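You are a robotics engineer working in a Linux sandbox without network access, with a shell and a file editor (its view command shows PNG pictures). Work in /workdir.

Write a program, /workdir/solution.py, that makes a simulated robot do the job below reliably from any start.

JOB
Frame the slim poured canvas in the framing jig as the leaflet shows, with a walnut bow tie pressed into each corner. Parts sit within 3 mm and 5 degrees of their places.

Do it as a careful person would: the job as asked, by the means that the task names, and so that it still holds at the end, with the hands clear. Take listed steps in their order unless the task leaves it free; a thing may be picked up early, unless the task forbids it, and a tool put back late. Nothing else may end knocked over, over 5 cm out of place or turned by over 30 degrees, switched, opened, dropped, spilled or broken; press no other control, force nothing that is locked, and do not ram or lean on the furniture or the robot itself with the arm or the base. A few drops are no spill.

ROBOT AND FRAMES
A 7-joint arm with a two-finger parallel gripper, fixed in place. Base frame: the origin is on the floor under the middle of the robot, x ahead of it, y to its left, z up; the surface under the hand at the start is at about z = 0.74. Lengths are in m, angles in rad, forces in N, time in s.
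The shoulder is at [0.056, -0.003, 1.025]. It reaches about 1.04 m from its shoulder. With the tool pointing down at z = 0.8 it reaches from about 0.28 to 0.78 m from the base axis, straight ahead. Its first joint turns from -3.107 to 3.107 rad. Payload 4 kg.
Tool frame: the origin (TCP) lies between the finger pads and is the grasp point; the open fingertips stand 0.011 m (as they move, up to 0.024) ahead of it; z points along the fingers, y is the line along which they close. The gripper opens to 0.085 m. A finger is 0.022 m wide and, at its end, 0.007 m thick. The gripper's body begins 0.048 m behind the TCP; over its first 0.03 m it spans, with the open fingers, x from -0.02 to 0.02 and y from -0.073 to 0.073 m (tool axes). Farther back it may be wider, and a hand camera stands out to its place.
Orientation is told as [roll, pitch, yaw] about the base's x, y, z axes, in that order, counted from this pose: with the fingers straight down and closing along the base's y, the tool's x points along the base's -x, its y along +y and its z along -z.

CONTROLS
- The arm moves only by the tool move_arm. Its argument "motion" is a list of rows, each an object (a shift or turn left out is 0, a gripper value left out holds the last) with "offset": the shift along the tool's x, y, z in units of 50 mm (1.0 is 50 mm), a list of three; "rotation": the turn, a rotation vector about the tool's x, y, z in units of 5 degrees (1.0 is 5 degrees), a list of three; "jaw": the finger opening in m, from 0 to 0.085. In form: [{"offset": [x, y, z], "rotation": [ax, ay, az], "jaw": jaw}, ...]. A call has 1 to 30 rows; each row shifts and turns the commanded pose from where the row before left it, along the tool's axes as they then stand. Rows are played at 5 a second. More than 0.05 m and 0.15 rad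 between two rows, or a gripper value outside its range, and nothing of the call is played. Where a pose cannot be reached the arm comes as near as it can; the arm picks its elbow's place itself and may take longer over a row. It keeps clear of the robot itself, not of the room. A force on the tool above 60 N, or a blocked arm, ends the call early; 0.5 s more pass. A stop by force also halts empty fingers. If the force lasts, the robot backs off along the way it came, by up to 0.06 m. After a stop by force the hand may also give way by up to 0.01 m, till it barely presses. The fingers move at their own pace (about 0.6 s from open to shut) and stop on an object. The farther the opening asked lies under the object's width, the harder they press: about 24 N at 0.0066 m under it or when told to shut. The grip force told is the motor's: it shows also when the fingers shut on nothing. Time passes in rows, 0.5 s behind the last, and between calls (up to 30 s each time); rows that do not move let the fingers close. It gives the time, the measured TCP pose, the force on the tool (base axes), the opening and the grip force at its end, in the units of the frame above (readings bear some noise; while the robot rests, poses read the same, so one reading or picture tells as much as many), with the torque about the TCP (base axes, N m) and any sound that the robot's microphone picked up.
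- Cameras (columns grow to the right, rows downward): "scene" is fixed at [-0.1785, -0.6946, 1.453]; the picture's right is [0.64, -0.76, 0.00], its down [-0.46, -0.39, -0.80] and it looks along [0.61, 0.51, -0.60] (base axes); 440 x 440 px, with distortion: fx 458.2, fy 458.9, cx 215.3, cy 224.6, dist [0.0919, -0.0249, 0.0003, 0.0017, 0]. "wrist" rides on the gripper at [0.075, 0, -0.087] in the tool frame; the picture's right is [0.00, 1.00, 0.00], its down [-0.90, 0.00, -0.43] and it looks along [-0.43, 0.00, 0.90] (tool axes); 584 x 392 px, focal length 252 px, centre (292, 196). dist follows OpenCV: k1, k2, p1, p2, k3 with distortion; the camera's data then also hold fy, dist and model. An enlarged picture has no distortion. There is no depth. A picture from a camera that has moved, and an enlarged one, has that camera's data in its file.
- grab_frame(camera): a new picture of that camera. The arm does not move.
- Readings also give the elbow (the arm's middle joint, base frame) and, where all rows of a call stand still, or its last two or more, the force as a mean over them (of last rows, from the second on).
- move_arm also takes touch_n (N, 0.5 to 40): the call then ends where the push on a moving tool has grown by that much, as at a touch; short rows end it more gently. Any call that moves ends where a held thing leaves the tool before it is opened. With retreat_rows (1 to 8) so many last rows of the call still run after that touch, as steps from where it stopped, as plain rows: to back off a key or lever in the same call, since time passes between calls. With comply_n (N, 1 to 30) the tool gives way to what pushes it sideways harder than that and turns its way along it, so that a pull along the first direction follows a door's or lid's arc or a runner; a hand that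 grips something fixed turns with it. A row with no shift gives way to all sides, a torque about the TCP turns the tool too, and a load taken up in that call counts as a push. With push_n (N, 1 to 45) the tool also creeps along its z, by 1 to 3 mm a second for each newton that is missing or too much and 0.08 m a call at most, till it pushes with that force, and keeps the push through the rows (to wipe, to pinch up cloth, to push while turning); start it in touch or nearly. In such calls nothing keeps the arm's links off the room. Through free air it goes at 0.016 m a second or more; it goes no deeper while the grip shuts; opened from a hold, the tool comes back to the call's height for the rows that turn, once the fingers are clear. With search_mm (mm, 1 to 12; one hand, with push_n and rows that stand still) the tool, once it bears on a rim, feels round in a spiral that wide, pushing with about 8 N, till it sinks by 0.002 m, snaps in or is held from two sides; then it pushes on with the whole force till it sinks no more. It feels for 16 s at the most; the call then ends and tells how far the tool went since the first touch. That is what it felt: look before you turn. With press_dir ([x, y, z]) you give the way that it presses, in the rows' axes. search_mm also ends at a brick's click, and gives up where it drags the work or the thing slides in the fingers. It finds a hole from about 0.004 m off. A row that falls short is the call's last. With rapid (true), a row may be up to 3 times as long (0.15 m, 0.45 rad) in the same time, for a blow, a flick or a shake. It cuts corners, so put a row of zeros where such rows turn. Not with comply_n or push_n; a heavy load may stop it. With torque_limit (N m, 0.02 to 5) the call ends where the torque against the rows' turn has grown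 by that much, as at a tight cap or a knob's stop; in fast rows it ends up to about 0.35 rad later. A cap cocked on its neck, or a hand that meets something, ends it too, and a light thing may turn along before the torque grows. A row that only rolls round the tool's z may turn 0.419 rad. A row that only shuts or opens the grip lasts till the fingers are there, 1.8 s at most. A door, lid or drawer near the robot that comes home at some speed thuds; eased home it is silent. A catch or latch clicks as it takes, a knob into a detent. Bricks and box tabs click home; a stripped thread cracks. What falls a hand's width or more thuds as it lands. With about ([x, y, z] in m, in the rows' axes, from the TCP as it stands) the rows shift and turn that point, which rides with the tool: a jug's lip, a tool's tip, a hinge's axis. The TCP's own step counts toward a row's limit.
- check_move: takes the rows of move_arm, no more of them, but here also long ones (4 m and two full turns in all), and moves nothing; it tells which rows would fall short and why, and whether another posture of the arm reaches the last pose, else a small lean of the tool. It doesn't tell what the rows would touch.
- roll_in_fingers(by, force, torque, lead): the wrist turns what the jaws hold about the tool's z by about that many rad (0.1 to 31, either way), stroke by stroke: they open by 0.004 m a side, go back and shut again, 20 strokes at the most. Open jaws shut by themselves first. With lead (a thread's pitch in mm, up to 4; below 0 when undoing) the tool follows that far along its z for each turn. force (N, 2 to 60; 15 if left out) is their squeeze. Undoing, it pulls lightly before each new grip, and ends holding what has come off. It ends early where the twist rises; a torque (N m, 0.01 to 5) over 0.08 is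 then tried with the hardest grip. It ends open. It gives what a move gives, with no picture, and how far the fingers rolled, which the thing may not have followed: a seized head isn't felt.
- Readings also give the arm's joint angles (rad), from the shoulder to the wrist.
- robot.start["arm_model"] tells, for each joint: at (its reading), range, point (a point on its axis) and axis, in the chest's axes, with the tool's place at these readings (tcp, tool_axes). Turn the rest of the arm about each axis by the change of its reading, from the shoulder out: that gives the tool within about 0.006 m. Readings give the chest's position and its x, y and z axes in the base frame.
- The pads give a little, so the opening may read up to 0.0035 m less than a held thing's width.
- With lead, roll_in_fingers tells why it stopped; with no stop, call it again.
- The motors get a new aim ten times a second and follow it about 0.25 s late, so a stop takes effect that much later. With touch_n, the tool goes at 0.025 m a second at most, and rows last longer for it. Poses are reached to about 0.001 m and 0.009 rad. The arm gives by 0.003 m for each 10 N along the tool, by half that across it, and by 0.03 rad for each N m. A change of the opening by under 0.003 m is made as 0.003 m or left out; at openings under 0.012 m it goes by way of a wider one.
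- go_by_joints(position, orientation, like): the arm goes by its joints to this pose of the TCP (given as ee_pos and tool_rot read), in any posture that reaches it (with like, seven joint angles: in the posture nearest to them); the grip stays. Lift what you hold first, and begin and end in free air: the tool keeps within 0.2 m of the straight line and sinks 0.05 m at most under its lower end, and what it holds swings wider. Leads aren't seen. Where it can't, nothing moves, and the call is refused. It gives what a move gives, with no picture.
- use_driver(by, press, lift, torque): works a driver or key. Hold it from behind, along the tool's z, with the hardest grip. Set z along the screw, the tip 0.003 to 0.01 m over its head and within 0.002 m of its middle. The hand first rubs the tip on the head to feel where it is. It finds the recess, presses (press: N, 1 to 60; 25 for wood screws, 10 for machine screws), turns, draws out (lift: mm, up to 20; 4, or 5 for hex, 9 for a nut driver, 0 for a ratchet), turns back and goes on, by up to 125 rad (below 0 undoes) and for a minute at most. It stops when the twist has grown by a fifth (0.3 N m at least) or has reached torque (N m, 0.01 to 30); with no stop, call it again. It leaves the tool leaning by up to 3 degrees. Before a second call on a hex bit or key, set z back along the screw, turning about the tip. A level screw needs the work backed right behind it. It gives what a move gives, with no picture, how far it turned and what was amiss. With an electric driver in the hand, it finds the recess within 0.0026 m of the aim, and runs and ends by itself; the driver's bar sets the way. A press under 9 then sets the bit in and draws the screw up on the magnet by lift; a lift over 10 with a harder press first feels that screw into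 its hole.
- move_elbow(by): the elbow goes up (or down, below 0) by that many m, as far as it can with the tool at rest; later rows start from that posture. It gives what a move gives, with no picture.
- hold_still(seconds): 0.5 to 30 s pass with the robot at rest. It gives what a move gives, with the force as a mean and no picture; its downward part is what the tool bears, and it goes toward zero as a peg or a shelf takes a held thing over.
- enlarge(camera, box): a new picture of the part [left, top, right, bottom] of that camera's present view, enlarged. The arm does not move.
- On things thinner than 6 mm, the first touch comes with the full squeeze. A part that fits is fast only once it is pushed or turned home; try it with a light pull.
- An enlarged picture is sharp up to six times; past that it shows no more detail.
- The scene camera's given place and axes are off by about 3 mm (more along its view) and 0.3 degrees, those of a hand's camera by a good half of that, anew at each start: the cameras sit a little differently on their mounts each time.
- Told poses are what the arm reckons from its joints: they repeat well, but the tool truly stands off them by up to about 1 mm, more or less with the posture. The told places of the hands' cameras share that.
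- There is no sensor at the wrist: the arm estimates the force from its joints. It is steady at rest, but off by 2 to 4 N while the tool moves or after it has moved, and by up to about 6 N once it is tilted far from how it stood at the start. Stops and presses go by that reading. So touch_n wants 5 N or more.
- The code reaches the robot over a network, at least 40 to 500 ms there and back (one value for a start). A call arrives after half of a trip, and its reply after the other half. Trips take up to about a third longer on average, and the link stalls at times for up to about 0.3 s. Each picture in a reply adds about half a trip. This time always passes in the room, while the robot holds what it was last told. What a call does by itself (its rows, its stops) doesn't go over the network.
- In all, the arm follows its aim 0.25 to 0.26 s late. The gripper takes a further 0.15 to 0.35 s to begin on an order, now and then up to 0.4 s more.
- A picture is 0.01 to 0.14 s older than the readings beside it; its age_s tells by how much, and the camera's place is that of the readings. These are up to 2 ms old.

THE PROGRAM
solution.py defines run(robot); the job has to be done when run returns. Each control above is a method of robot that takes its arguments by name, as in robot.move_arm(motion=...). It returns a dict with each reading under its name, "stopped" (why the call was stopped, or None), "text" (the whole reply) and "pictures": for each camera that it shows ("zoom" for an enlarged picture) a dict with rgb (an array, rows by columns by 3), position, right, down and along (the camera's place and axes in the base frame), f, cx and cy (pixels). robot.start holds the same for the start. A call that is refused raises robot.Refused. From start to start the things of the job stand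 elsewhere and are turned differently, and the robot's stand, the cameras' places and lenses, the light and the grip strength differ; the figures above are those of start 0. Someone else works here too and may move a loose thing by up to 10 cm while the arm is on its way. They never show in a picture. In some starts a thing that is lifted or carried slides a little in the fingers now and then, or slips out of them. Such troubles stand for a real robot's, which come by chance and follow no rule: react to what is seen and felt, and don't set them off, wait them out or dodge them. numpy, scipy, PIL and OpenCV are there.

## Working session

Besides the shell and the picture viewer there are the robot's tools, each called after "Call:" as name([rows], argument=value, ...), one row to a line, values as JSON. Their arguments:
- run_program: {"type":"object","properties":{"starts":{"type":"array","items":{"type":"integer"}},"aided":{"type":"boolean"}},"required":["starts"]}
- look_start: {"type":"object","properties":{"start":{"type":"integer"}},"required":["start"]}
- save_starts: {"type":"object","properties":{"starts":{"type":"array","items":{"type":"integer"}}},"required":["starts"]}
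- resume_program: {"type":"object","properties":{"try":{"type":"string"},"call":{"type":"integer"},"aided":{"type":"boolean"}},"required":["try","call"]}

Start 0 reads:
time_s: 0.0
ee_pos: [0.325, -0.3253, 1.0784]
tool_rot: [0.0, 0.0, 0.0]
force: [0.0, 0.0, 0.0]
wrist_torque: [0.0, 0.0, 0.0]
grip_width: 0.0853
grip_force: 0.0
joint angles: [-0.881, 0.26, 0.012, 1.45, -0.003, 1.431, -2.248]
elbow: [0.125, -0.087, 1.4311]
chest position: [-0.0002, -0.0001, 1.0247]
chest axes: [[1.0, -0.0002, 0.0], [0.0002, 1.0, 0.0], [0.0, 0.0, 1.0]]
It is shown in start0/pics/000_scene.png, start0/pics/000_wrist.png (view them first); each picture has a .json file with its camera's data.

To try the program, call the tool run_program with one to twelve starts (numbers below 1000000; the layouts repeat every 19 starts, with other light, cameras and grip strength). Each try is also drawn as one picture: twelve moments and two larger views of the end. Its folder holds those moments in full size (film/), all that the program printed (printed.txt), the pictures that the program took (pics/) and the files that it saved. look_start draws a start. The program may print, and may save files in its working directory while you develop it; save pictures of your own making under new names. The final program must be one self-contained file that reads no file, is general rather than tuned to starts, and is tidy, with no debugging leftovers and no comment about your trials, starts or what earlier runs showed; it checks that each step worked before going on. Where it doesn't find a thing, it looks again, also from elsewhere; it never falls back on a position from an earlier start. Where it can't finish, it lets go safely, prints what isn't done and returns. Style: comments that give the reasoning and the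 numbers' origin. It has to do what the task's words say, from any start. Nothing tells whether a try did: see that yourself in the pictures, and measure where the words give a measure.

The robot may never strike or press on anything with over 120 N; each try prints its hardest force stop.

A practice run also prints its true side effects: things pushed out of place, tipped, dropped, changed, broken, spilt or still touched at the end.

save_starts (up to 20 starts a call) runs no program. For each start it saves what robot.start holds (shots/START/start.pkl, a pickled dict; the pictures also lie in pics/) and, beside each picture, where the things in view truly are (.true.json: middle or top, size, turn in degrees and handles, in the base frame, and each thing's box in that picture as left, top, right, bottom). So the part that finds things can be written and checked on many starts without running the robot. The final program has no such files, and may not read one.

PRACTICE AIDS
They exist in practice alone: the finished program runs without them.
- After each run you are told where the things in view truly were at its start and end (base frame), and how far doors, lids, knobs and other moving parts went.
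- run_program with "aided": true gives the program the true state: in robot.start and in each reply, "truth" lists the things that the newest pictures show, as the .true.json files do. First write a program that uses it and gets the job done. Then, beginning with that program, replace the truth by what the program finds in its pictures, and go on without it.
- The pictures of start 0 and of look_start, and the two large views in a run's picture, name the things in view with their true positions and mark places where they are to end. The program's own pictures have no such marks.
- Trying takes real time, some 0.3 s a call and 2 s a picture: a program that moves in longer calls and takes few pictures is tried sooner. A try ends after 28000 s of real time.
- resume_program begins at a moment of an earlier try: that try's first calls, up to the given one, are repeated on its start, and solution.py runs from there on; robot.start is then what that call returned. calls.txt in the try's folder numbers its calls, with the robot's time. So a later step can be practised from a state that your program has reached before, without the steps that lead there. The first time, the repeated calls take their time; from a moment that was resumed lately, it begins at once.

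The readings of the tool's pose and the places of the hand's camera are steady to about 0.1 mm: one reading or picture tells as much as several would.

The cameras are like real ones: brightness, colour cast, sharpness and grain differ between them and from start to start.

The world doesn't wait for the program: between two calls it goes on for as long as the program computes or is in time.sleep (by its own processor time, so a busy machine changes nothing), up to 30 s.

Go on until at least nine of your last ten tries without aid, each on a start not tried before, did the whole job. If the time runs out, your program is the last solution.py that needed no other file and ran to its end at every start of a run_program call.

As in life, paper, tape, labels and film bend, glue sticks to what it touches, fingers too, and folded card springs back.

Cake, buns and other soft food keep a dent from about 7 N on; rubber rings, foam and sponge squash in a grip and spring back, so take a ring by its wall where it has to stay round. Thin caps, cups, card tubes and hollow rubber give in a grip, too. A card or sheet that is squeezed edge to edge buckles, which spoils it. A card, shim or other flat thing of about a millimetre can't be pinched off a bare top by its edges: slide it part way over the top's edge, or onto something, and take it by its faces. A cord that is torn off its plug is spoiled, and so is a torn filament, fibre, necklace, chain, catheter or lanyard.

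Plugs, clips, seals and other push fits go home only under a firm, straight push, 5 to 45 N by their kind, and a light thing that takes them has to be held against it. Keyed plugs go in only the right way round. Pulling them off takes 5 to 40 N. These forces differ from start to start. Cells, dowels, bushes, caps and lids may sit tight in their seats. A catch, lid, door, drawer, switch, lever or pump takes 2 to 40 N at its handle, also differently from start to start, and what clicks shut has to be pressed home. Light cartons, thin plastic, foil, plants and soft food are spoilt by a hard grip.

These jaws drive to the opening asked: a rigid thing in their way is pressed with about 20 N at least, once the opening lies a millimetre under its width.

```bash
cd /workdir; ls -laR . | head -60; cat start0/pics/*.json; nproc; free -g
```

```text
.:
total 16
drwxr-xr-x  4 agent agent 4096 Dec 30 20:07 .
drwxr-xr-x 22 root  root  4096 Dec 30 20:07 ..
drwxr-xr-x  2 agent agent 4096 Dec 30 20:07 pics
drwxr-xr-x  3 agent agent 4096 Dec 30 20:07 start0

./pics:
total 8
drwxr-xr-x 2 agent agent 4096 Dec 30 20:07 .
drwxr-xr-x 4 agent agent 4096 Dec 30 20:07 ..

./start0:
total 12
drwxr-xr-x 3 agent agent 4096 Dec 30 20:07 .
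drwxr-xr-x 4 agent agent 4096 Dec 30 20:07 ..
drwxr-xr-x 2 agent agent 4096 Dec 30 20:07 pics

./start0/pics:
total 632
drwxr-xr-x 2 agent agent   4096 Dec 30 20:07 .
drwxr-xr-x 3 agent agent   4096 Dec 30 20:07 ..
-rw-r--r-- 1 agent agent    273 Jan  1  1970 000_scene.json
-rw-r--r-- 1 agent agent 273284 Jan  1  1970 000_scene.png
-rw-r--r-- 1 agent agent    198 Jan  1  1970 000_wrist.json
-rw-r--r-- 1 agent agent 353796 Jan  1  1970 000_wrist.png
{"position": [-0.1785, -0.6946, 1.453], "right": [0.6445, -0.7646, 0.0], "down": [-0.4626, -0.39, -0.7962], "along": [0.6088, 0.5132, -0.605], "f": 458.2, "cx": 215.3, "cy": 224.6, "fy": 458.9, "dist": [0.0919, -0.0249, 0.0003, 0.0017, 0], "model": "radial", "age_s": 0.09}{"position": [0.2502, -0.3254, 1.1657], "right": [0.0011, 1.0, -0.0003], "down": [0.9029, -0.0009, 0.4299], "along": [0.4299, -0.0007, -0.9029], "f": 251.7, "cx": 292.0, "cy": 196.0, "age_s": 0.035}2
               total        used        free      shared  buff/cache   available
Mem:               3           0           3           0           0           3
Swap:              0           0           0
```

View /workdir/start0/pics/000_scene.png

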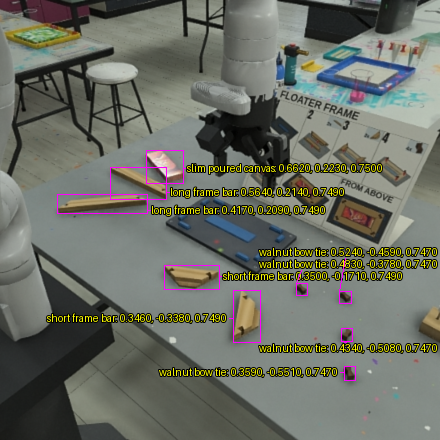

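View /workdir/start0/pics/000_wrist.png

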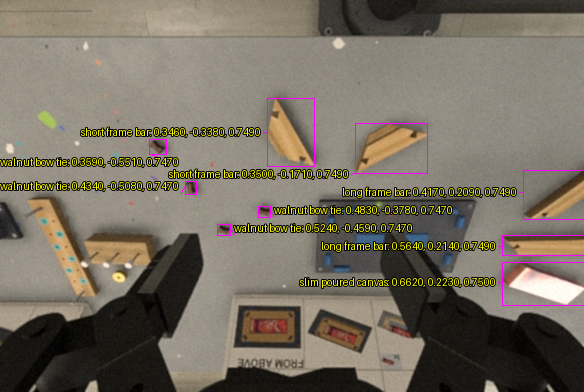

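Call:
save_starts(starts=[0,1,2,3,4,5,6,7,8,9,10,11,12,13,14,15,16,17,18])

```text
shots/0: start.pkl, pics/000_scene.true.json, pics/000_wrist.true.json
shots/1: start.pkl, pics/000_scene.true.json, pics/000_wrist.true.json
shots/2: start.pkl, pics/000_scene.true.json, pics/000_wrist.true.json
shots/3: start.pkl, pics/000_scene.true.json, pics/000_wrist.true.json
shots/4: start.pkl, pics/000_scene.true.json, pics/000_wrist.true.json
shots/5: start.pkl, pics/000_scene.true.json, pics/000_wrist.true.json
shots/6: start.pkl, pics/000_scene.true.json, pics/000_wrist.true.json
shots/7: start.pkl, pics/000_scene.true.json, pics/000_wrist.true.json
shots/8: start.pkl, pics/000_scene.true.json, pics/000_wrist.true.json
shots/9: start.pkl, pics/000_scene.true.json, pics/000_wrist.true.json
shots/10: start.pkl, pics/000_scene.true.json, pics/000_wrist.true.json
shots/11: start.pkl, pics/000_scene.true.json, pics/000_wrist.true.json
shots/12: start.pkl, pics/000_scene.true.json, pics/000_wrist.true.json
shots/13: start.pkl, pics/000_scene.true.json, pics/000_wrist.true.json
shots/14: start.pkl, pics/000_scene.true.json, pics/000_wrist.true.json
shots/15: start.pkl, pics/000_scene.true.json, pics/000_wrist.true.json
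shots/16: start.pkl, pics/000_scene.true.json, pics/000_wrist.true.json
shots/17: start.pkl, pics/000_scene.true.json, pics/000_wrist.true.json
shots/18: start.pkl, pics/000_scene.true.json, pics/000_wrist.true.json
```

```bash
cd /workdir; ls -R shots | head -30; cat shots/0/pics/*.true.json; python3 -c "
import pickle
d=pickle.load(open('shots/0/start.pkl','rb'))
for k,v in d.items():
    if k=='pictures':
        for c,p in v.items(): print(c,{a:(b if a!='rgb' else b.shape) for a,b in p.items()})
    else: print(k,v)
"; python3 -V; pip list 2>/dev/null
```

```text
shots:
0
1
10
11
12
13
14
15
16
17
18
2
3
4
5
6
7
8
9

shots/0:
pics
start.pkl

shots/0/pics:
000_scene.json
000_scene.png
000_scene.true.json
000_wrist.json
{"time_s": 0.0, "things": [{"name": "long frame bar", "centre": [0.417, 0.209, 0.749], "size": [0.23, 0.044, 0.018], "yaw": -39.0, "tilt": 0, "foot_top_z": [0.74, 0.758], "box": [57, 194, 147, 213]}, {"name": "short frame bar", "centre": [0.346, -0.338, 0.749], "size": [0.124, 0.044, 0.018], "yaw": -150.0, "tilt": 0, "foot_top_z": [0.74, 0.758], "box": [233, 290, 260, 342]}, {"name": "long frame bar", "centre": [0.564, 0.214, 0.749], "size": [0.23, 0.044, 0.018], "yaw": -89.0, "tilt": 0, "foot_top_z": [0.74, 0.758], "box": [110, 167, 166, 199]}, {"name": "short frame bar", "centre": [0.35, -0.171, 0.749], "size": [0.124, 0.044, 0.018], "yaw": 121.0, "tilt": 0, "foot_top_z": [0.74, 0.758], "box": [164, 265, 219, 289]}, {"name": "walnut bow tie", "centre": [0.359, -0.551, 0.747], "size": [0.02, 0.012, 0.014], "yaw": 46.0, "tilt": 0, "foot_top_z": [0.74, 0.754], "box": [344, 366, 355, 380]}, {"name": "walnut bow tie", "centre": [0.483, -0.378, 0.747], "size": [0.02, 0.012, 0.014], "yaw": -106.0, "tilt": 0, "foot_top_z": [0.74, 0.754], "box": [296, 283, 307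, 295]}, {"name": "walnut bow tie", "centre": [0.434, -0.508, 0.747], "size": [0.02, 0.012, 0.014], "yaw": 2.0, "tilt": 0, "foot_top_z": [0.74, 0.754], "box": [341, 328, 352, 341]}, {"name": "walnut bow tie", "centre": [0.524, -0.459, 0.747], "size": [0.02, 0.012, 0.014], "yaw": 69.0, "tilt": 0, "foot_top_z": [0.74, 0.754], "box": [339, 291, 351, 303]}, {"name": "slim poured canvas", "centre": [0.662, 0.223, 0.75], "size": [0.16, 0.054, 0.02], "yaw": -111.0, "tilt": 0, "foot_top_z": [0.74, 0.76], "box": [146, 150, 183, 183]}]}{"time_s": 0.0, "things": [{"name": "long frame bar", "centre": [0.417, 0.209, 0.749], "size": [0.23, 0.044, 0.018], "yaw": -39.0, "tilt": 0, "foot_top_z": [0.74, 0.758], "box": [523, 170, 584, 219]}, {"name": "short frame bar", "centre": [0.346, -0.338, 0.749], "size": [0.124, 0.044, 0.018], "yaw": -150.0, "tilt": 0, "foot_top_z": [0.74, 0.758], "box": [267, 98, 314, 166]}, {"name": "long frame bar", "centre": [0.564, 0.214, 0.749], "size": [0.23, 0.044, 0.018], "yaw": -89.0, "tilt": 0, "foot_top_z": [0.74, 0.758], "box": [502, 235, 584, 255]}, {"name": "short frame bar", "centre": [0.35, -0.171, 0.749], "size": [0.124, 0.044, 0.018], "yaw": 121.0, "tilt": 0, "foot_top_z": [0.74, 0.758], "box": [355, 123, 427, 173]}, {"name": "walnut bow tie", "centre": [0.359, -0.551, 0.747], "size": [0.02, 0.012, 0.014], "yaw": 46.0, "tilt": 0, "foot_top_z": [0.74, 0.754], "box": [149, 139, 166, 154]}, {"name": "walnut bow tie", "centre": [0.483, -0.378, 0.747], "size": [0.02, 0.012, 0.014], "yaw": -106.0, "tilt": 0, "foot_top_z": [0.74, 0.754], "box": [258, 206, 270, 217]}, {"name": "walnut bow tie", "centre": [0.434, -0.508, 0.747], "size": [0.02, 0.012, 0.014], "yaw": 2.0, "tilt": 0, "foot_top_z": [0.74, 0.754], "box": [185, 181, 196, 194]}, {"name": "walnut bow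 tie", "centre": [0.524, -0.459, 0.747], "size": [0.02, 0.012, 0.014], "yaw": 69.0, "tilt": 0, "foot_top_z": [0.74, 0.754], "box": [217, 224, 230, 235]}, {"name": "slim poured canvas", "centre": [0.662, 0.223, 0.75], "size": [0.16, 0.054, 0.02], "yaw": -111.0, "tilt": 0, "foot_top_z": [0.74, 0.76], "box": [502, 262, 584, 305]}]}stopped None
text time_s: 0.0
ee_pos: [0.325, -0.3253, 1.0784]
tool_rot: [0.0, 0.0, 0.0]
force: [0.0, 0.0, 0.0]
wrist_torque: [0.0, 0.0, 0.0]
grip_width: 0.0853
grip_force: 0.0
joint angles: [-0.881, 0.26, 0.012, 1.45, -0.003, 1.431, -2.248]
elbow: [0.125, -0.087, 1.4311]
chest position: [-0.0002, -0.0001, 1.0247]
chest axes: [[1.0, -0.0002, 0.0], [0.0002, 1.0, 0.0], [0.0, 0.0, 1.0]]
time_s 0.0
ee_pos [0.325, -0.3253, 1.0784]
tool_rot [0.0, 0.0, 0.0]
force [0.0, 0.0, 0.0]
wrist_torque [0.0, 0.0, 0.0]
grip_width 0.0853
grip_force 0.0
joint angles [-0.881, 0.26, 0.012, 1.45, -0.003, 1.431, -2.248]
elbow [0.125, -0.087, 1.4311]
chest position [-0.0002, -0.0001, 1.0247]
chest axes [[1.0, -0.0002, 0.0], [0.0002, 1.0, 0.0], [0.0, 0.0, 1.0]]
scene {'position': array([-0.1785, -0.6946,  1.453 ]), 'right': array([ 0.6445, -0.7646,  0.    ]), 'down': array([-0.4626, -0.39  , -0.7962]), 'along': array([ 0.6088,  0.5132, -0.605 ]), 'f': 458.2, 'cx': 215.3, 'cy': 224.6, 'fy': 458.9, 'dist': array([ 0.0919, -0.0249,  0.0003,  0.0017,  0.    ]), 'model': 'radial', 'age_s': 0.09, 'rgb': (440, 440, 3)}
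wrist {'position': array([ 0.2502, -0.3254,  1.1657]), 'right': array([ 1.1e-03,  1.0e+00, -3.0e-04]), 'down': array([ 9.029e-01, -9.000e-04,  4.299e-01]), 'along': array([ 4.299e-01, -7.000e-04, -9.029e-01]), 'f': 251.7, 'cx': 292.0, 'cy': 196.0, 'age_s': 0.035, 'rgb': (392, 584, 3)}
arm_model {'at': [-0.88122, 0.25918, 0.01222, 1.45019, -0.00332, 1.43152, -2.24781], 'range': [[-3.05433, 3.05433], [-2.19911, 2.19911], [-3.05433, 3.05433], [0.03491, 2.53073], [-3.05433, 3.05433], [-2.04204, 2.04204], [-3.05433, 3.05433]], 'point': [[0.06, 0.0, -0.1284], [0.0559, -0.0034, 0.0], [0.0852, -0.0491, 0.2034], [0.1245, -0.0867, 0.4067], [0.2589, -0.2435, 0.3779], [0.3248, -0.3252, 0.3632], [0.325, -0.3252, 0.1958]], 'axis': [[0.0, 0.0, 1.0], [0.7715, 0.6363, 0.0], [-0.1631, 0.1978, -0.9666], [0.779, 0.6271, -0.0031], [-0.6207, 0.7718, 0.1382], [0.7792, 0.6267, 0.0001], [-0.0005, 0.0005, 1.0]], 'slides': [False, False, False, False, False, False, False], 'tcp': [0.3251, -0.3252, 0.0537], 'tool_axes': [[-1.0, -0.0003, -0.0005], [-0.0003, 1.0, -0.0005], [0.0005, -0.0005, -1.0]]}
Python 3.13.15
```

```bash
cd /workdir; python3 -c "
import numpy,scipy,cv2,PIL;print(numpy.__version__,scipy.__version__,cv2.__version__,PIL.__version__)
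import pickle,numpy as np
from PIL import Image
ims=[];w=[]
for s in range(19):
    d=pickle.load(open(f'shots/{s}/start.pkl','rb'))
    ims.append(d['pictures']['scene']['rgb']); w.append(d['pictures']['wrist']['rgb'])
    print(s,d['ee_pos'],d['tool_rot'],d['pictures']['scene']['position'],d['pictures']['scene']['rgb'].shape,d['pictures']['wrist']['rgb'].shape,d['pictures']['wrist']['f'],d['chest position'],d['joint angles'], d['pictures']['wrist'].get('dist'))
ims.append(ims[0]*0);w.append(w[0]*0)
Image.fromarray(np.vstack([np.hstack(ims[i*4:i*4+4]) for i in range(3)])).save('m1.png')
Image.fromarray(np.vstack([np.hstack(ims[i*4:i*4+4]) for i in range(3,5)])).save('m2.png')
Image.fromarray(np.vstack([np.hstack(w[i*3:i*3+3]) for i in range(3)])).save('m3.png')
Image.fromarray(np.vstack([np.hstack(w[i*3:i*3+3]) for i in range(3,6)])).save('m4.png')
"; python3 -c "import matplotlib" ; python3 -c "import torch"; python3 -c "import mujoco"; which gcc
```

```text
2.3.5 1.16.1 4.12.0 12.3.0
0 [0.325, -0.3253, 1.0784] [0.0, 0.0, 0.0] [-0.1785 -0.6946  1.453 ] (440, 440, 3) (392, 584, 3) 251.7 [-0.0002, -0.0001, 1.0247] [-0.881, 0.26, 0.012, 1.45, -0.003, 1.431, -2.248] None
1 [0.4377, 0.1436, 1.0766] [0.0, -0.002, -0.005] [ 0.0741 -0.6925  1.159 ] (440, 440, 3) (392, 584, 3) 251.7 [-0.0001, 0.0001, 1.0247] [-0.384, 0.41, -1.11, 1.48, 0.368, 1.477, 2.41] None
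2 [0.2643, 0.3758, 1.064] [0.0, 0.0, 0.002] [ 0.1248 -0.6095  1.4242] (440, 440, 3) (392, 584, 3) 251.7 [0.0001, 0.0001, 1.0248] [1.026, 0.288, -0.059, 1.461, 0.017, 1.395, 2.056] None
3 [0.4661, -0.0875, 1.0888] [0.003, 0.0, -0.002] [ 0.4004 -1.1768  1.1054] (440, 440, 3) (392, 584, 3) 251.7 [0.0, -0.0001, 1.0248] [0.173, 0.258, 0.525, 1.449, -0.133, 1.47, -2.791] None
4 [0.3599, -0.3068, 0.9963] [0.0, 0.0, -0.002] [ 0.2826 -1.2867  1.2052] (440, 440, 3) (392, 584, 3) 251.7 [0.0, -0.0001, 1.0249] [-0.77, 0.33, 0.042, 1.621, -0.014, 1.19, -2.328] None
5 [0.4523, -0.0832, 1.0623] [0.0, 0.0, 0.0] [-0.1774 -0.992   1.566 ] (440, 440, 3) (392, 584, 3) 251.7 [-0.0001, -0.0001, 1.0248] [0.115, 0.227, 0.419, 1.562, -0.093, 1.374, -2.829] None
6 [0.4668, 0.1784, 1.0583] [0.0, 0.002, 0.0] [ 0.0526 -0.8451  1.4426] (440, 440, 3) (392, 584, 3) 251.7 [0.0, 0.0, 1.0249] [-0.091, 0.428, -0.775, 1.401, 0.297, 1.433, 2.463] None
7 [0.5144, 0.0857, 1.0426] [0.0, -0.002, 0.002] [ 0.0026 -0.9916  1.5597] (440, 440, 3) (392, 584, 3) 251.7 [-0.0001, 0.0001, 1.0247] [-0.447, 0.609, -1.136, 1.375, 0.55, 1.492, 2.485] None
8 [0.3871, -0.2482, 1.0865] [0.0, 0.0, 0.0] [-0.1741 -1.263   1.1676] (440, 440, 3) (392, 584, 3) 251.7 [0.0, 0.0001, 1.0247] [-0.401, 0.237, 0.332, 1.464, -0.079, 1.452, -2.409] None
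9 [0.5359, 0.0917, 1.0155] [0.002, 0.0, -0.002] [ 0.1132 -0.6376  1.6725] (440, 440, 3) (392, 584, 3) 251.7 [-0.0001, -0.0, 1.0249] [-0.349, 0.621, -0.969, 1.361, 0.506, 1.417, 2.538] None
10 [0.3597, -0.4055, 0.9847] [0.0, 0.0, 0.0] [0.2236 0.455  1.6588] (440, 440, 3) (392, 584, 3) 251.7 [-0.0001, -0.0, 1.0247] [-0.754, 0.515, 0.3, 1.386, -0.154, 1.264, -2.079] None
11 [0.4713, -0.2712, 1.0674] [0.0, -0.002, 0.0] [ 0.2127 -0.9309  1.3051] (440, 440, 3) (392, 584, 3) 251.7 [-0.0, -0.0001, 1.0247] [-0.269, 0.463, 0.534, 1.237, -0.229, 1.501, -2.368] None
12 [0.4815, -0.1794, 0.9912] [0.0, 0.0, 0.0] [ 0.145  -0.8516  1.1128] (440, 440, 3) (392, 584, 3) 251.7 [-0.0, 0.0001, 1.0249] [0.061, 0.452, 0.703, 1.552, -0.302, 1.25, -2.454] None
13 [0.5148, -0.1172, 0.9855] [0.0, 0.0, 0.0] [ 0.1748 -1.3271  1.6015] (440, 440, 3) (392, 584, 3) 251.7 [-0.0, -0.0002, 1.0247] [0.244, 0.503, 0.782, 1.524, -0.363, 1.265, -2.557] None
14 [0.4629, -0.2854, 1.0139] [-0.002, -0.002, 0.0] [ 0.1243 -0.8366  1.0622] (440, 440, 3) (392, 584, 3) 251.7 [0.0, -0.0002, 1.0248] [-0.335, 0.482, 0.459, 1.37, -0.213, 1.337, -2.344] None
15 [0.5094, -0.0699, 1.0673] [-0.002, 0.0, -0.002] [0.0633 0.6547 1.3751] (440, 440, 3) (392, 584, 3) 251.7 [-0.0, 0.0, 1.0249] [0.213, 0.37, 0.555, 1.375, -0.192, 1.45, -2.808] None
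16 [0.3272, -0.3223, 1.0873] [-0.004, -0.007, -0.002] [-0.3203  0.6499  1.5948] (440, 440, 3) (392, 584, 3) 251.7 [0.0, -0.0, 1.0249] [-0.846, 0.25, 0.051, 1.435, -0.016, 1.45, -2.246] None
17 [0.4567, 0.0521, 1.0458] [0.0, 0.0, 0.0] [ 0.4012 -0.69    1.1731] (440, 440, 3) (392, 584, 3) 251.7 [-0.0, -0.0, 1.0246] [-0.632, 0.428, -1.115, 1.571, 0.389, 1.388, 2.621] None
18 [0.3173, 0.3505, 1.0609] [0.0, 0.0, 0.0] [ 0.3783 -0.845   1.4201] (440, 440, 3) (392, 584, 3) 251.7 [-0.0002, -0.0001, 1.0249] [0.897, 0.305, -0.052, 1.445, 0.016, 1.393, 2.192] NoneTraceback (most recent call last):
  File "<string>", line 1, in <module>
    import matplotlib
ModuleNotFoundError: No module named 'matplotlib'
Traceback (most recent call last):
  File "<string>", line 1, in <module>
    import torch
ModuleNotFoundError: No module named 'torch'
which: no gcc in (/usr/local/sbin:/usr/local/bin:/usr/sbin:/usr/bin:/sbin:/bin)
```

Call:
look_start(start=1)

```text
time_s: 0.0
ee_pos: [0.4377, 0.1436, 1.0766]
tool_rot: [0.0, -0.002, -0.005]
force: [0.0, 0.0, 0.0]
wrist_torque: [0.0, 0.0, 0.0]
grip_width: 0.0852
grip_force: 0.1
joint angles: [-0.384, 0.41, -1.11, 1.48, 0.368, 1.477, 2.41]
elbow: [0.2069, -0.0689, 1.413]
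chest position: [-0.0001, 0.0001, 1.0247]
chest axes: [[1.0, -0.0002, 0.0], [0.0002, 1.0, 0.0], [0.0, 0.0, 1.0]]
pictures: runs/002_start1/pics/000_scene.png, runs/002_start1/pics/000_wrist.png
```

View /workdir/m1.png

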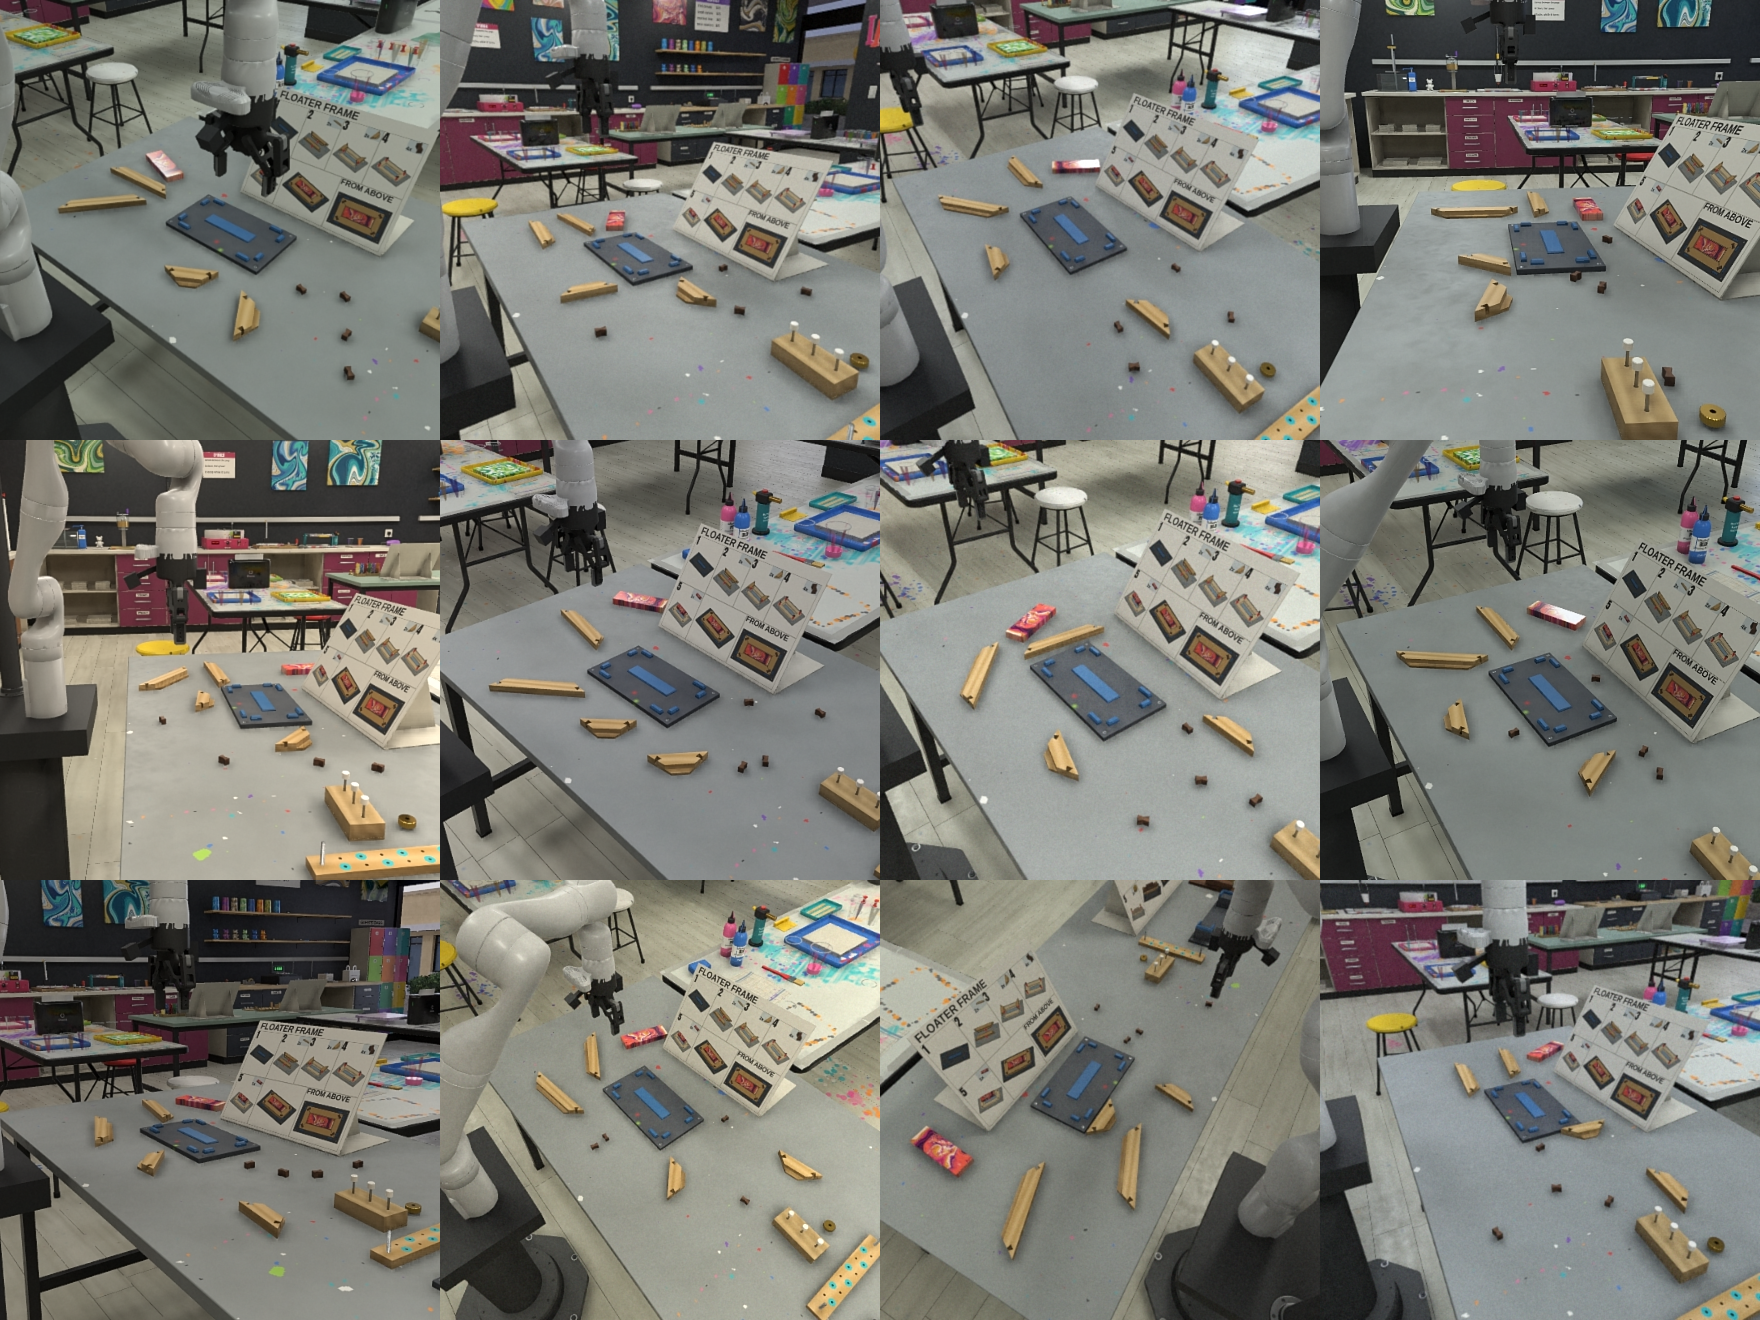

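View /workdir/m3.png

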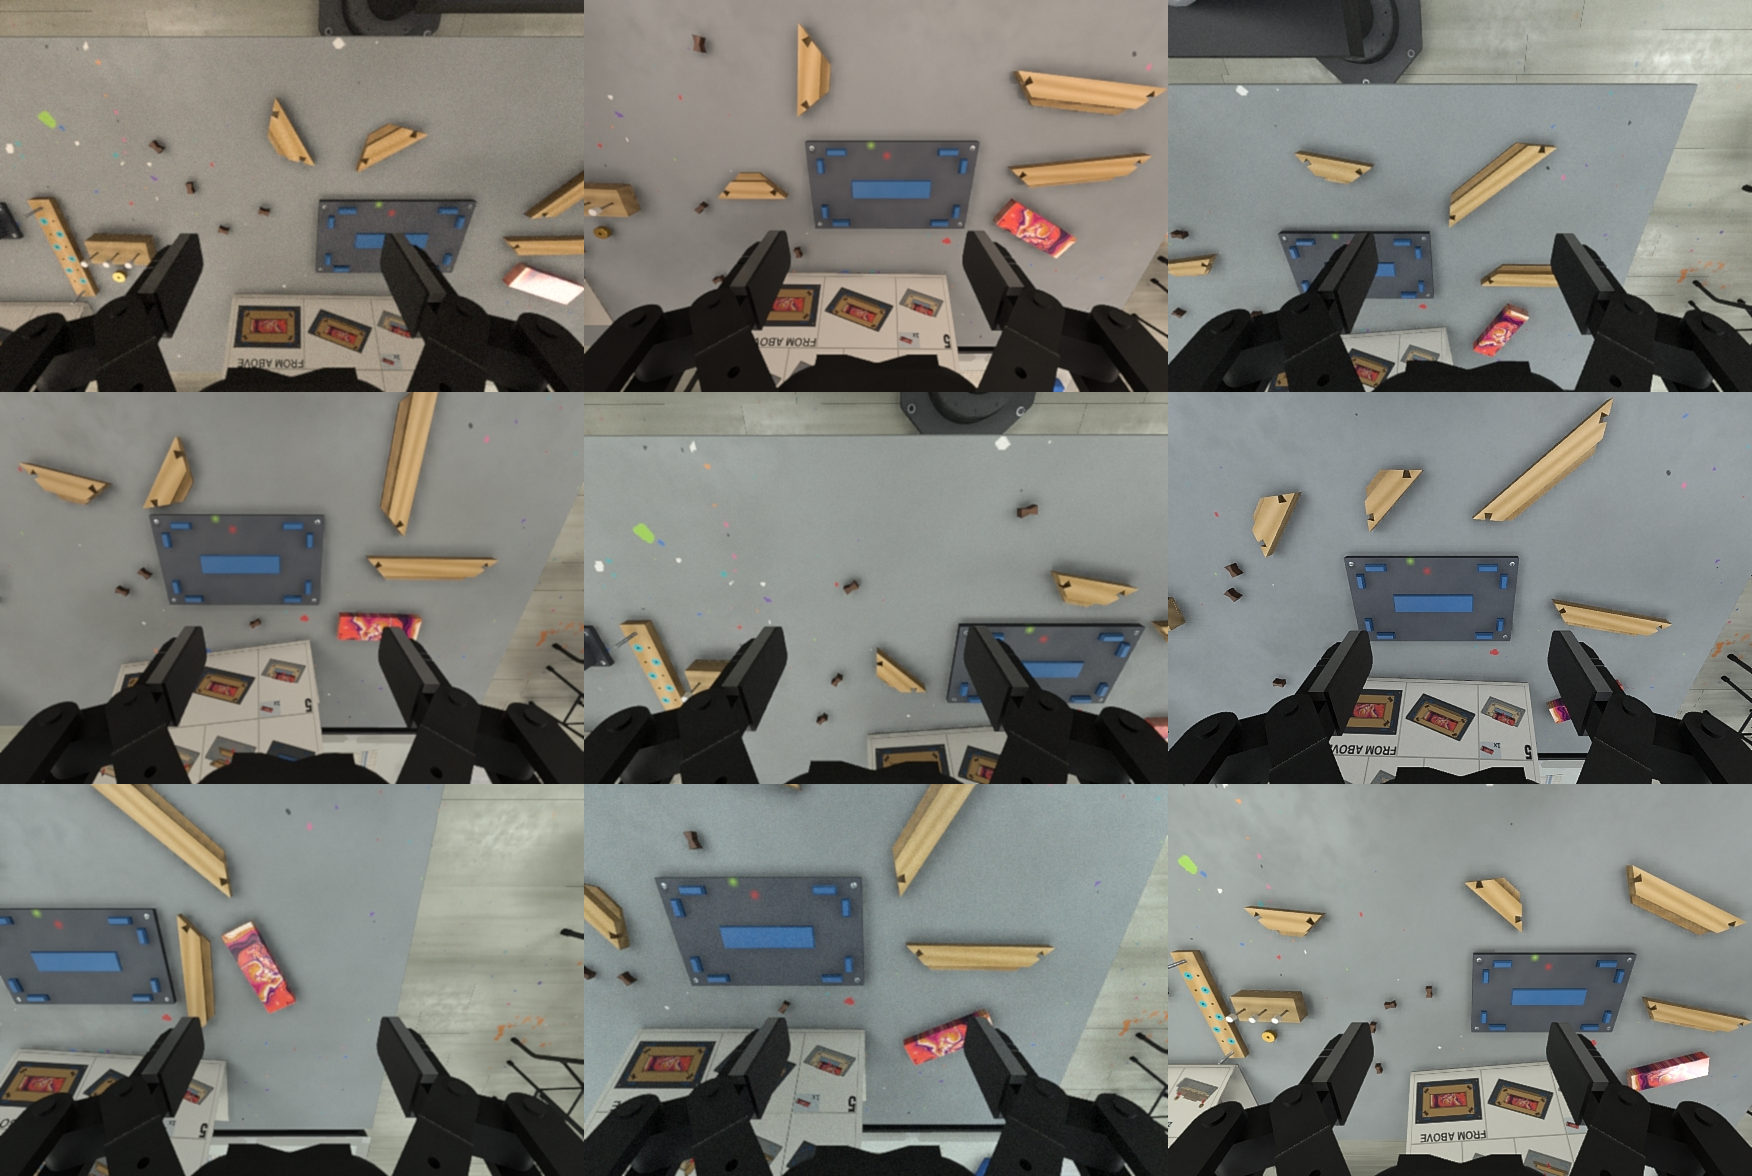

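View /workdir/m4.png

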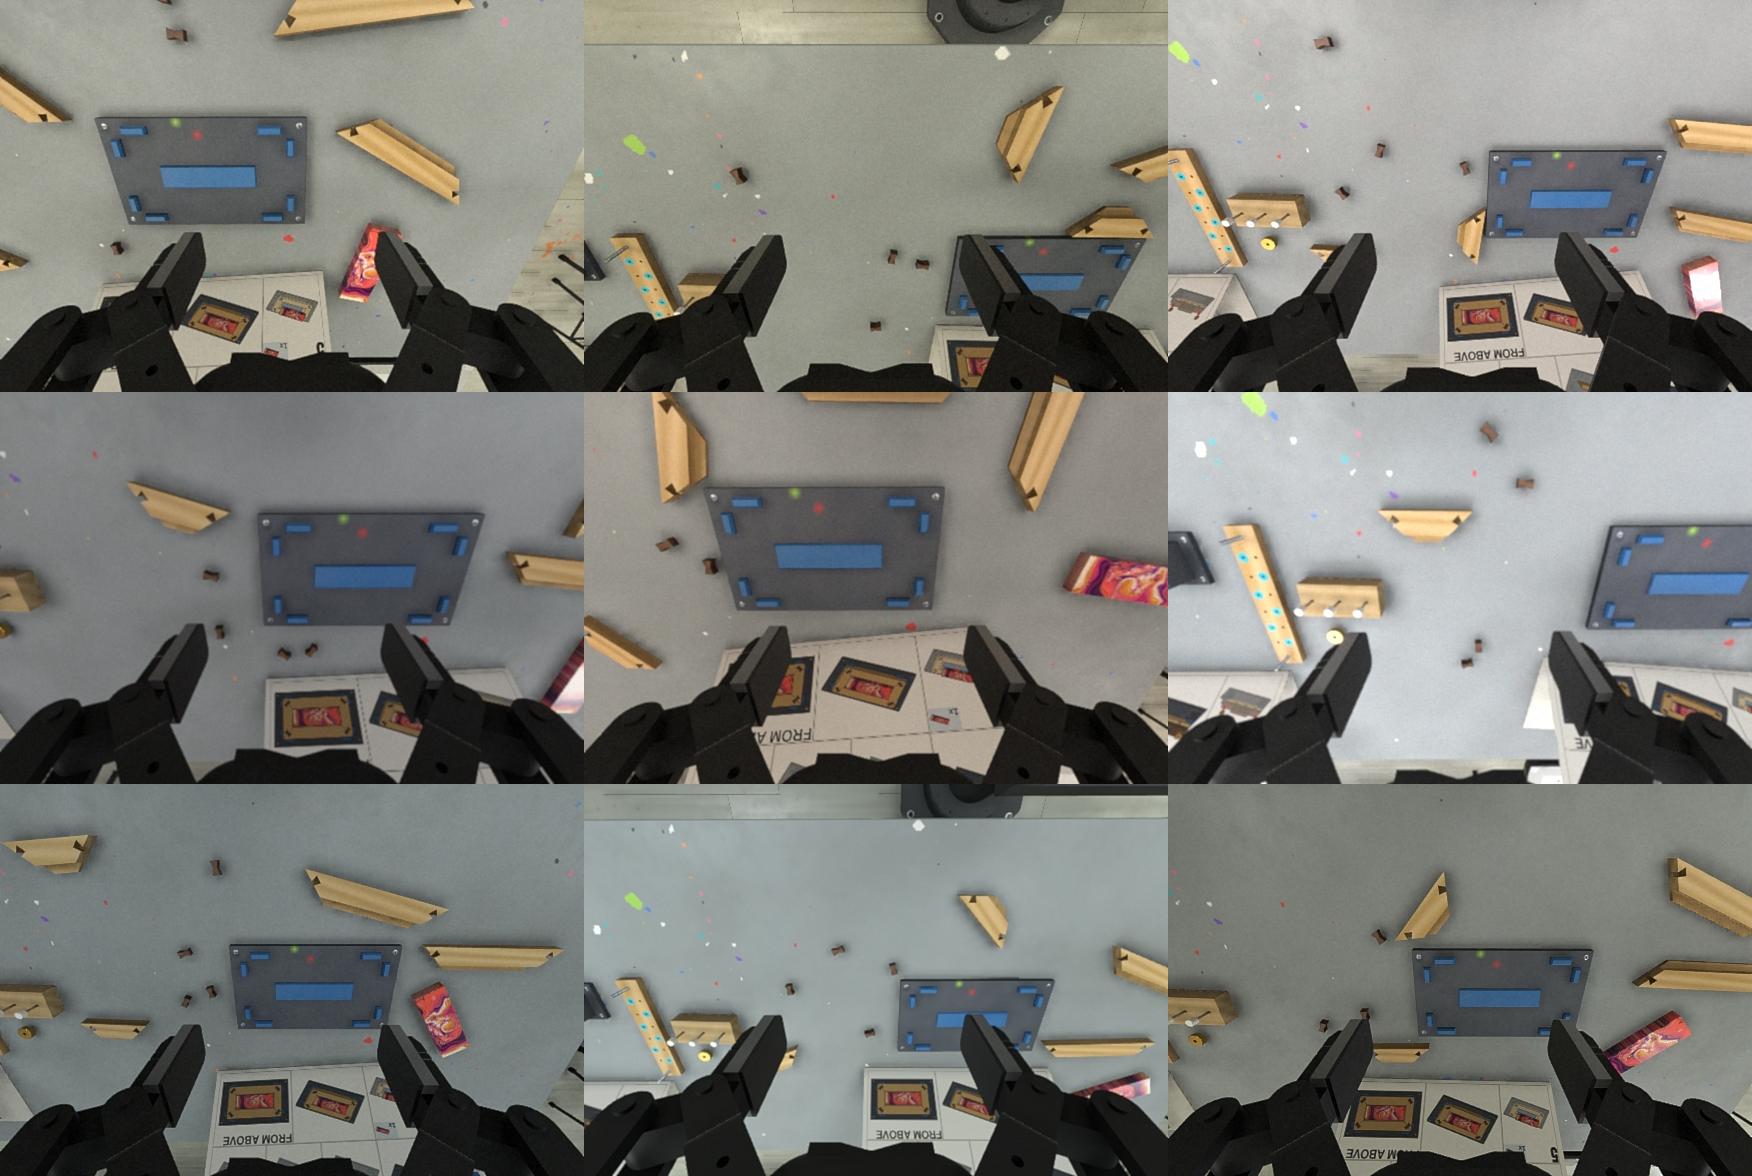

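View /workdir/runs/002_start1/pics/000_wrist.png

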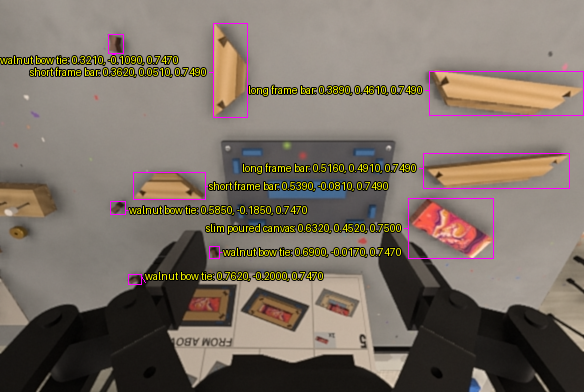

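```bash
cd /workdir; python3 -c "
import json
for s in range(19):
    seen={}
    for c in ('scene','wrist'):
        for t in json.load(open(f'shots/{s}/pics/000_{c}.true.json'))['things']:
            seen[(t['name'],tuple(t['centre']))]=t
    print(s,' | '.join(f\"{k[0].split()[0][:5]} {k[1][0]:.3f} {k[1][1]:.3f} {t['yaw']:.0f}\"+('' if t['tilt']==0 else ' T%s'%t['tilt']) for k,t in sorted(seen.items())))
    print('    ',set((k[0],tuple(t['size']),k[1][2]) for k,t in seen.items())) if s<3 else 0
"
```

```text
0 long 0.417 0.209 -39 | long 0.564 0.214 -89 | short 0.346 -0.338 -150 | short 0.350 -0.171 121 | slim 0.662 0.223 -111 | walnu 0.359 -0.551 46 | walnu 0.434 -0.508 2 | walnu 0.483 -0.378 -106 | walnu 0.524 -0.459 69
     {('long frame bar', (0.23, 0.044, 0.018), 0.749), ('slim poured canvas', (0.16, 0.054, 0.02), 0.75), ('short frame bar', (0.124, 0.044, 0.018), 0.749), ('walnut bow tie', (0.02, 0.012, 0.014), 0.747)}
1 long 0.389 0.461 -96 | long 0.516 0.491 -84 | short 0.362 0.051 -8 | short 0.539 -0.081 90 | slim 0.632 0.452 60 | walnu 0.321 -0.109 -13 | walnu 0.585 -0.185 -50 | walnu 0.690 -0.017 -171 | walnu 0.762 -0.200 113
     {('long frame bar', (0.23, 0.044, 0.018), 0.749), ('slim poured canvas', (0.16, 0.054, 0.02), 0.75), ('short frame bar', (0.124, 0.044, 0.018), 0.749), ('walnut bow tie', (0.02, 0.012, 0.014), 0.747)}
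2 long 0.351 0.425 131 | long 0.565 0.532 89 | short 0.335 0.163 -101 | short 0.547 -0.180 -81 | slim 0.737 0.467 152 | walnu 0.435 -0.259 151 | walnu 0.465 -0.168 81 | walnu 0.680 -0.273 -134 | walnu 0.685 -0.097 -87
     {('long frame bar', (0.23, 0.044, 0.018), 0.749), ('slim poured canvas', (0.16, 0.054, 0.02), 0.75), ('short frame bar', (0.124, 0.044, 0.018), 0.749), ('walnut bow tie', (0.02, 0.012, 0.014), 0.747)}
3 long 0.378 0.082 178 | long 0.555 0.159 -91 | short 0.412 -0.274 -36 | short 0.419 -0.442 -104 | slim 0.680 0.086 89 | walnu 0.565 -0.359 -133 | walnu 0.601 -0.410 66 | walnu 0.620 -0.671 -102 | walnu 0.673 -0.162 120
4 comb 0.613 -0.606 -90 T1 | comb 0.615 -0.566 -90 T1 | comb 0.616 -0.526 -90 T1 | long 0.371 0.210 -129 | long 0.522 0.247 -87 | short 0.452 0.002 -100 | short 0.616 -0.278 -135 | slim 0.810 0.254 1 | tine 0.615 -0.565 -92 | walnu 0.336 -0.113 104 | walnu 0.444 -0.344 -58 | walnu 0.626 -0.377 144 | walnu 0.728 -0.413 133
5 long 0.388 0.038 -49 | long 0.636 0.192 -101 | short 0.407 -0.195 135 | short 0.445 -0.378 143 | slim 0.849 0.198 -64 | walnu 0.534 -0.468 18 | walnu 0.581 -0.487 -141 | walnu 0.707 -0.339 141 | walnu 0.793 -0.471 81
6 long 0.351 0.014 50 | long 0.584 0.016 -5 | short 0.361 -0.309 74 | short 0.686 -0.460 -88 | slim 0.561 0.127 -154 | walnu 0.404 -0.509 135 | walnu 0.543 -0.507 -38 | walnu 0.587 -0.592 0 | walnu 0.616 -0.401 -93
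7 frame 0.819 -0.147 -90 | long 0.377 0.164 147 | long 0.582 0.247 -91 | short 0.322 -0.062 75 | short 0.500 -0.326 32 | slim 0.740 0.221 116 | walnu 0.415 -0.158 -173 | walnu 0.607 -0.396 -130 | walnu 0.617 -0.332 31 | walnu 0.673 -0.078 -35
8 long 0.380 0.109 -112 | long 0.597 0.216 -102 | short 0.363 -0.180 51 | short 0.406 -0.537 -96 | slim 0.741 0.217 -70 | walnu 0.537 -0.308 -1 | walnu 0.566 -0.385 102 | walnu 0.620 -0.428 -15 | walnu 0.732 -0.431 -174
9 frame 0.896 -0.053 -86 | long 0.381 0.184 97 | long 0.567 0.266 61 | short 0.487 -0.274 -134 | short 0.754 -0.449 101 | slim 0.768 0.230 -15 | walnu 0.373 -0.051 168 | walnu 0.414 -0.045 -96 | walnu 0.582 -0.427 -79 | walnu 0.730 -0.211 2
10 comb 0.613 -0.706 -90 T1 | comb 0.615 -0.666 -90 T1 | comb 0.616 -0.626 -90 T1 | long 0.371 0.034 -68 | long 0.538 0.253 -73 | short 0.351 -0.220 170 | short 0.480 -0.046 89 | slim 0.789 0.235 -5 | tine 0.615 -0.665 -92 | walnu 0.407 -0.592 16 | walnu 0.546 -0.376 169 | walnu 0.563 -0.327 -98 | walnu 0.711 -0.404 97
11 comb 0.616 -0.576 -90 T1 | long 0.491 0.166 -95 | long 0.660 0.221 -101 | short 0.675 -0.257 175 | short 0.726 -0.506 -95 | slim 0.814 0.247 27 | walnu 0.356 -0.461 -81 | walnu 0.508 -0.405 -22 | walnu 0.539 -0.266 20 | walnu 0.585 -0.482 34
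12 frame 0.829 -0.011 -86 | long 0.402 0.262 128 | long 0.547 0.228 -96 | short 0.273 -0.239 99 | short 0.461 -0.324 -107 | slim 0.736 0.320 -3 | walnu 0.546 -0.296 -102 | walnu 0.644 -0.296 -179 | walnu 0.680 -0.149 -36 | walnu 0.688 -0.194 -127
13 frame 0.780 -0.147 -84 | long 0.353 -0.118 -91 | long 0.372 0.071 171 | short 0.423 -0.337 -15 | short 0.704 -0.539 -140 | slim 0.583 0.236 -99 | walnu 0.391 -0.475 -114 | walnu 0.508 -0.653 -128 | walnu 0.530 -0.395 112 | walnu 0.561 -0.347 -4
14 comb 0.575 -0.585 1 | comb 0.563 -0.506 -90 T1 | comb 0.565 -0.466 -90 T1 | comb 0.566 -0.426 -90 T1 | long 0.335 0.382 -105 | long 0.564 0.402 -68 | short 0.379 0.183 -66 | short 0.459 -0.331 -91 | slim 0.779 0.394 -119 | thumb 0.640 -0.495 -90 | tine 0.565 -0.465 -92 | walnu 0.348 -0.250 -134 | walnu 0.405 -0.201 -94 | walnu 0.665 -0.254 -175 | walnu 0.703 -0.274 -74
15 long 0.493 0.055 -104 | long 0.584 0.265 -91 | short 0.427 -0.409 -86 | short 0.737 -0.412 -93 | slim 0.713 0.218 32 | walnu 0.442 -0.181 6 | walnu 0.574 -0.252 108 | walnu 0.649 -0.217 -167 | walnu 0.669 -0.266 -30
16 long 0.456 0.203 -111 | long 0.628 0.149 -88 | short 0.336 -0.130 44 | short 0.664 -0.538 -65 | slim 0.760 0.236 116 | walnu 0.400 -0.389 -70 | walnu 0.436 -0.289 -165 | walnu 0.478 -0.486 5 | walnu 0.582 -0.335 -70
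17 long 0.441 0.440 -112 | long 0.554 0.464 87 | short 0.458 0.008 -38 | short 0.726 -0.068 -90 | slim 0.702 0.400 -46 | walnu 0.490 -0.075 -147 | walnu 0.634 -0.119 0 | walnu 0.659 -0.200 -21 | walnu 0.694 -0.159 -103
18 long 0.449 0.337 8 | long 0.729 0.366 68 | short 0.401 -0.148 -74 | short 0.613 -0.302 26 | slim 0.707 0.137 -62 | walnu 0.456 0.049 81 | walnu 0.468 -0.444 130 | walnu 0.709 -0.139 16 | walnu 0.769 -0.233 93
```

```bash
cd /workdir; cat > solution.py <<'E'
import numpy as np, pickle
from scipy.spatial.transform import Rotation as Rot
R0=np.diag([-1.,1,-1])
def run(robot):
    print([a for a in dir(robot) if not a.startswith('_')])
    def go(p,o):
        r=robot.go_by_joints(position=list(p),orientation=list(o)); print(r['text']); return r
    r=go([0.45,-0.05,1.05],[0,-0.5,0])
    r=robot.grab_frame(camera='wrist'); print(r.keys(), r['text'])
    r=robot.enlarge(camera='scene',box=[260,80,440,260]); print(r['text'],{k:(v if k!='rgb' else v.shape) for k,v in r['pictures']['zoom'].items()})
    r=go([0.55,-0.1,0.98],[0,-0.9,0])
    r=robot.grab_frame(camera='wrist')
    r=robot.enlarge(camera='wrist',box=[150,0,434,200]); print(r['text'],{k:(v if k!='rgb' else v.shape) for k,v in r['pictures']['zoom'].items()})
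    r=go([0.55,-0.1,0.88],[0,0,0])
    r=robot.grab_frame(camera='wrist')
    r=robot.move_arm(motion=[{'offset':[0,0,-0.2]}]); print(r.keys(), r['text'],r['pictures'].keys())
    r=robot.check_move(motion=[{'offset':[-8,0,0]}]); print(r.keys(), r['text'])
E
```

```text
(no output)
```

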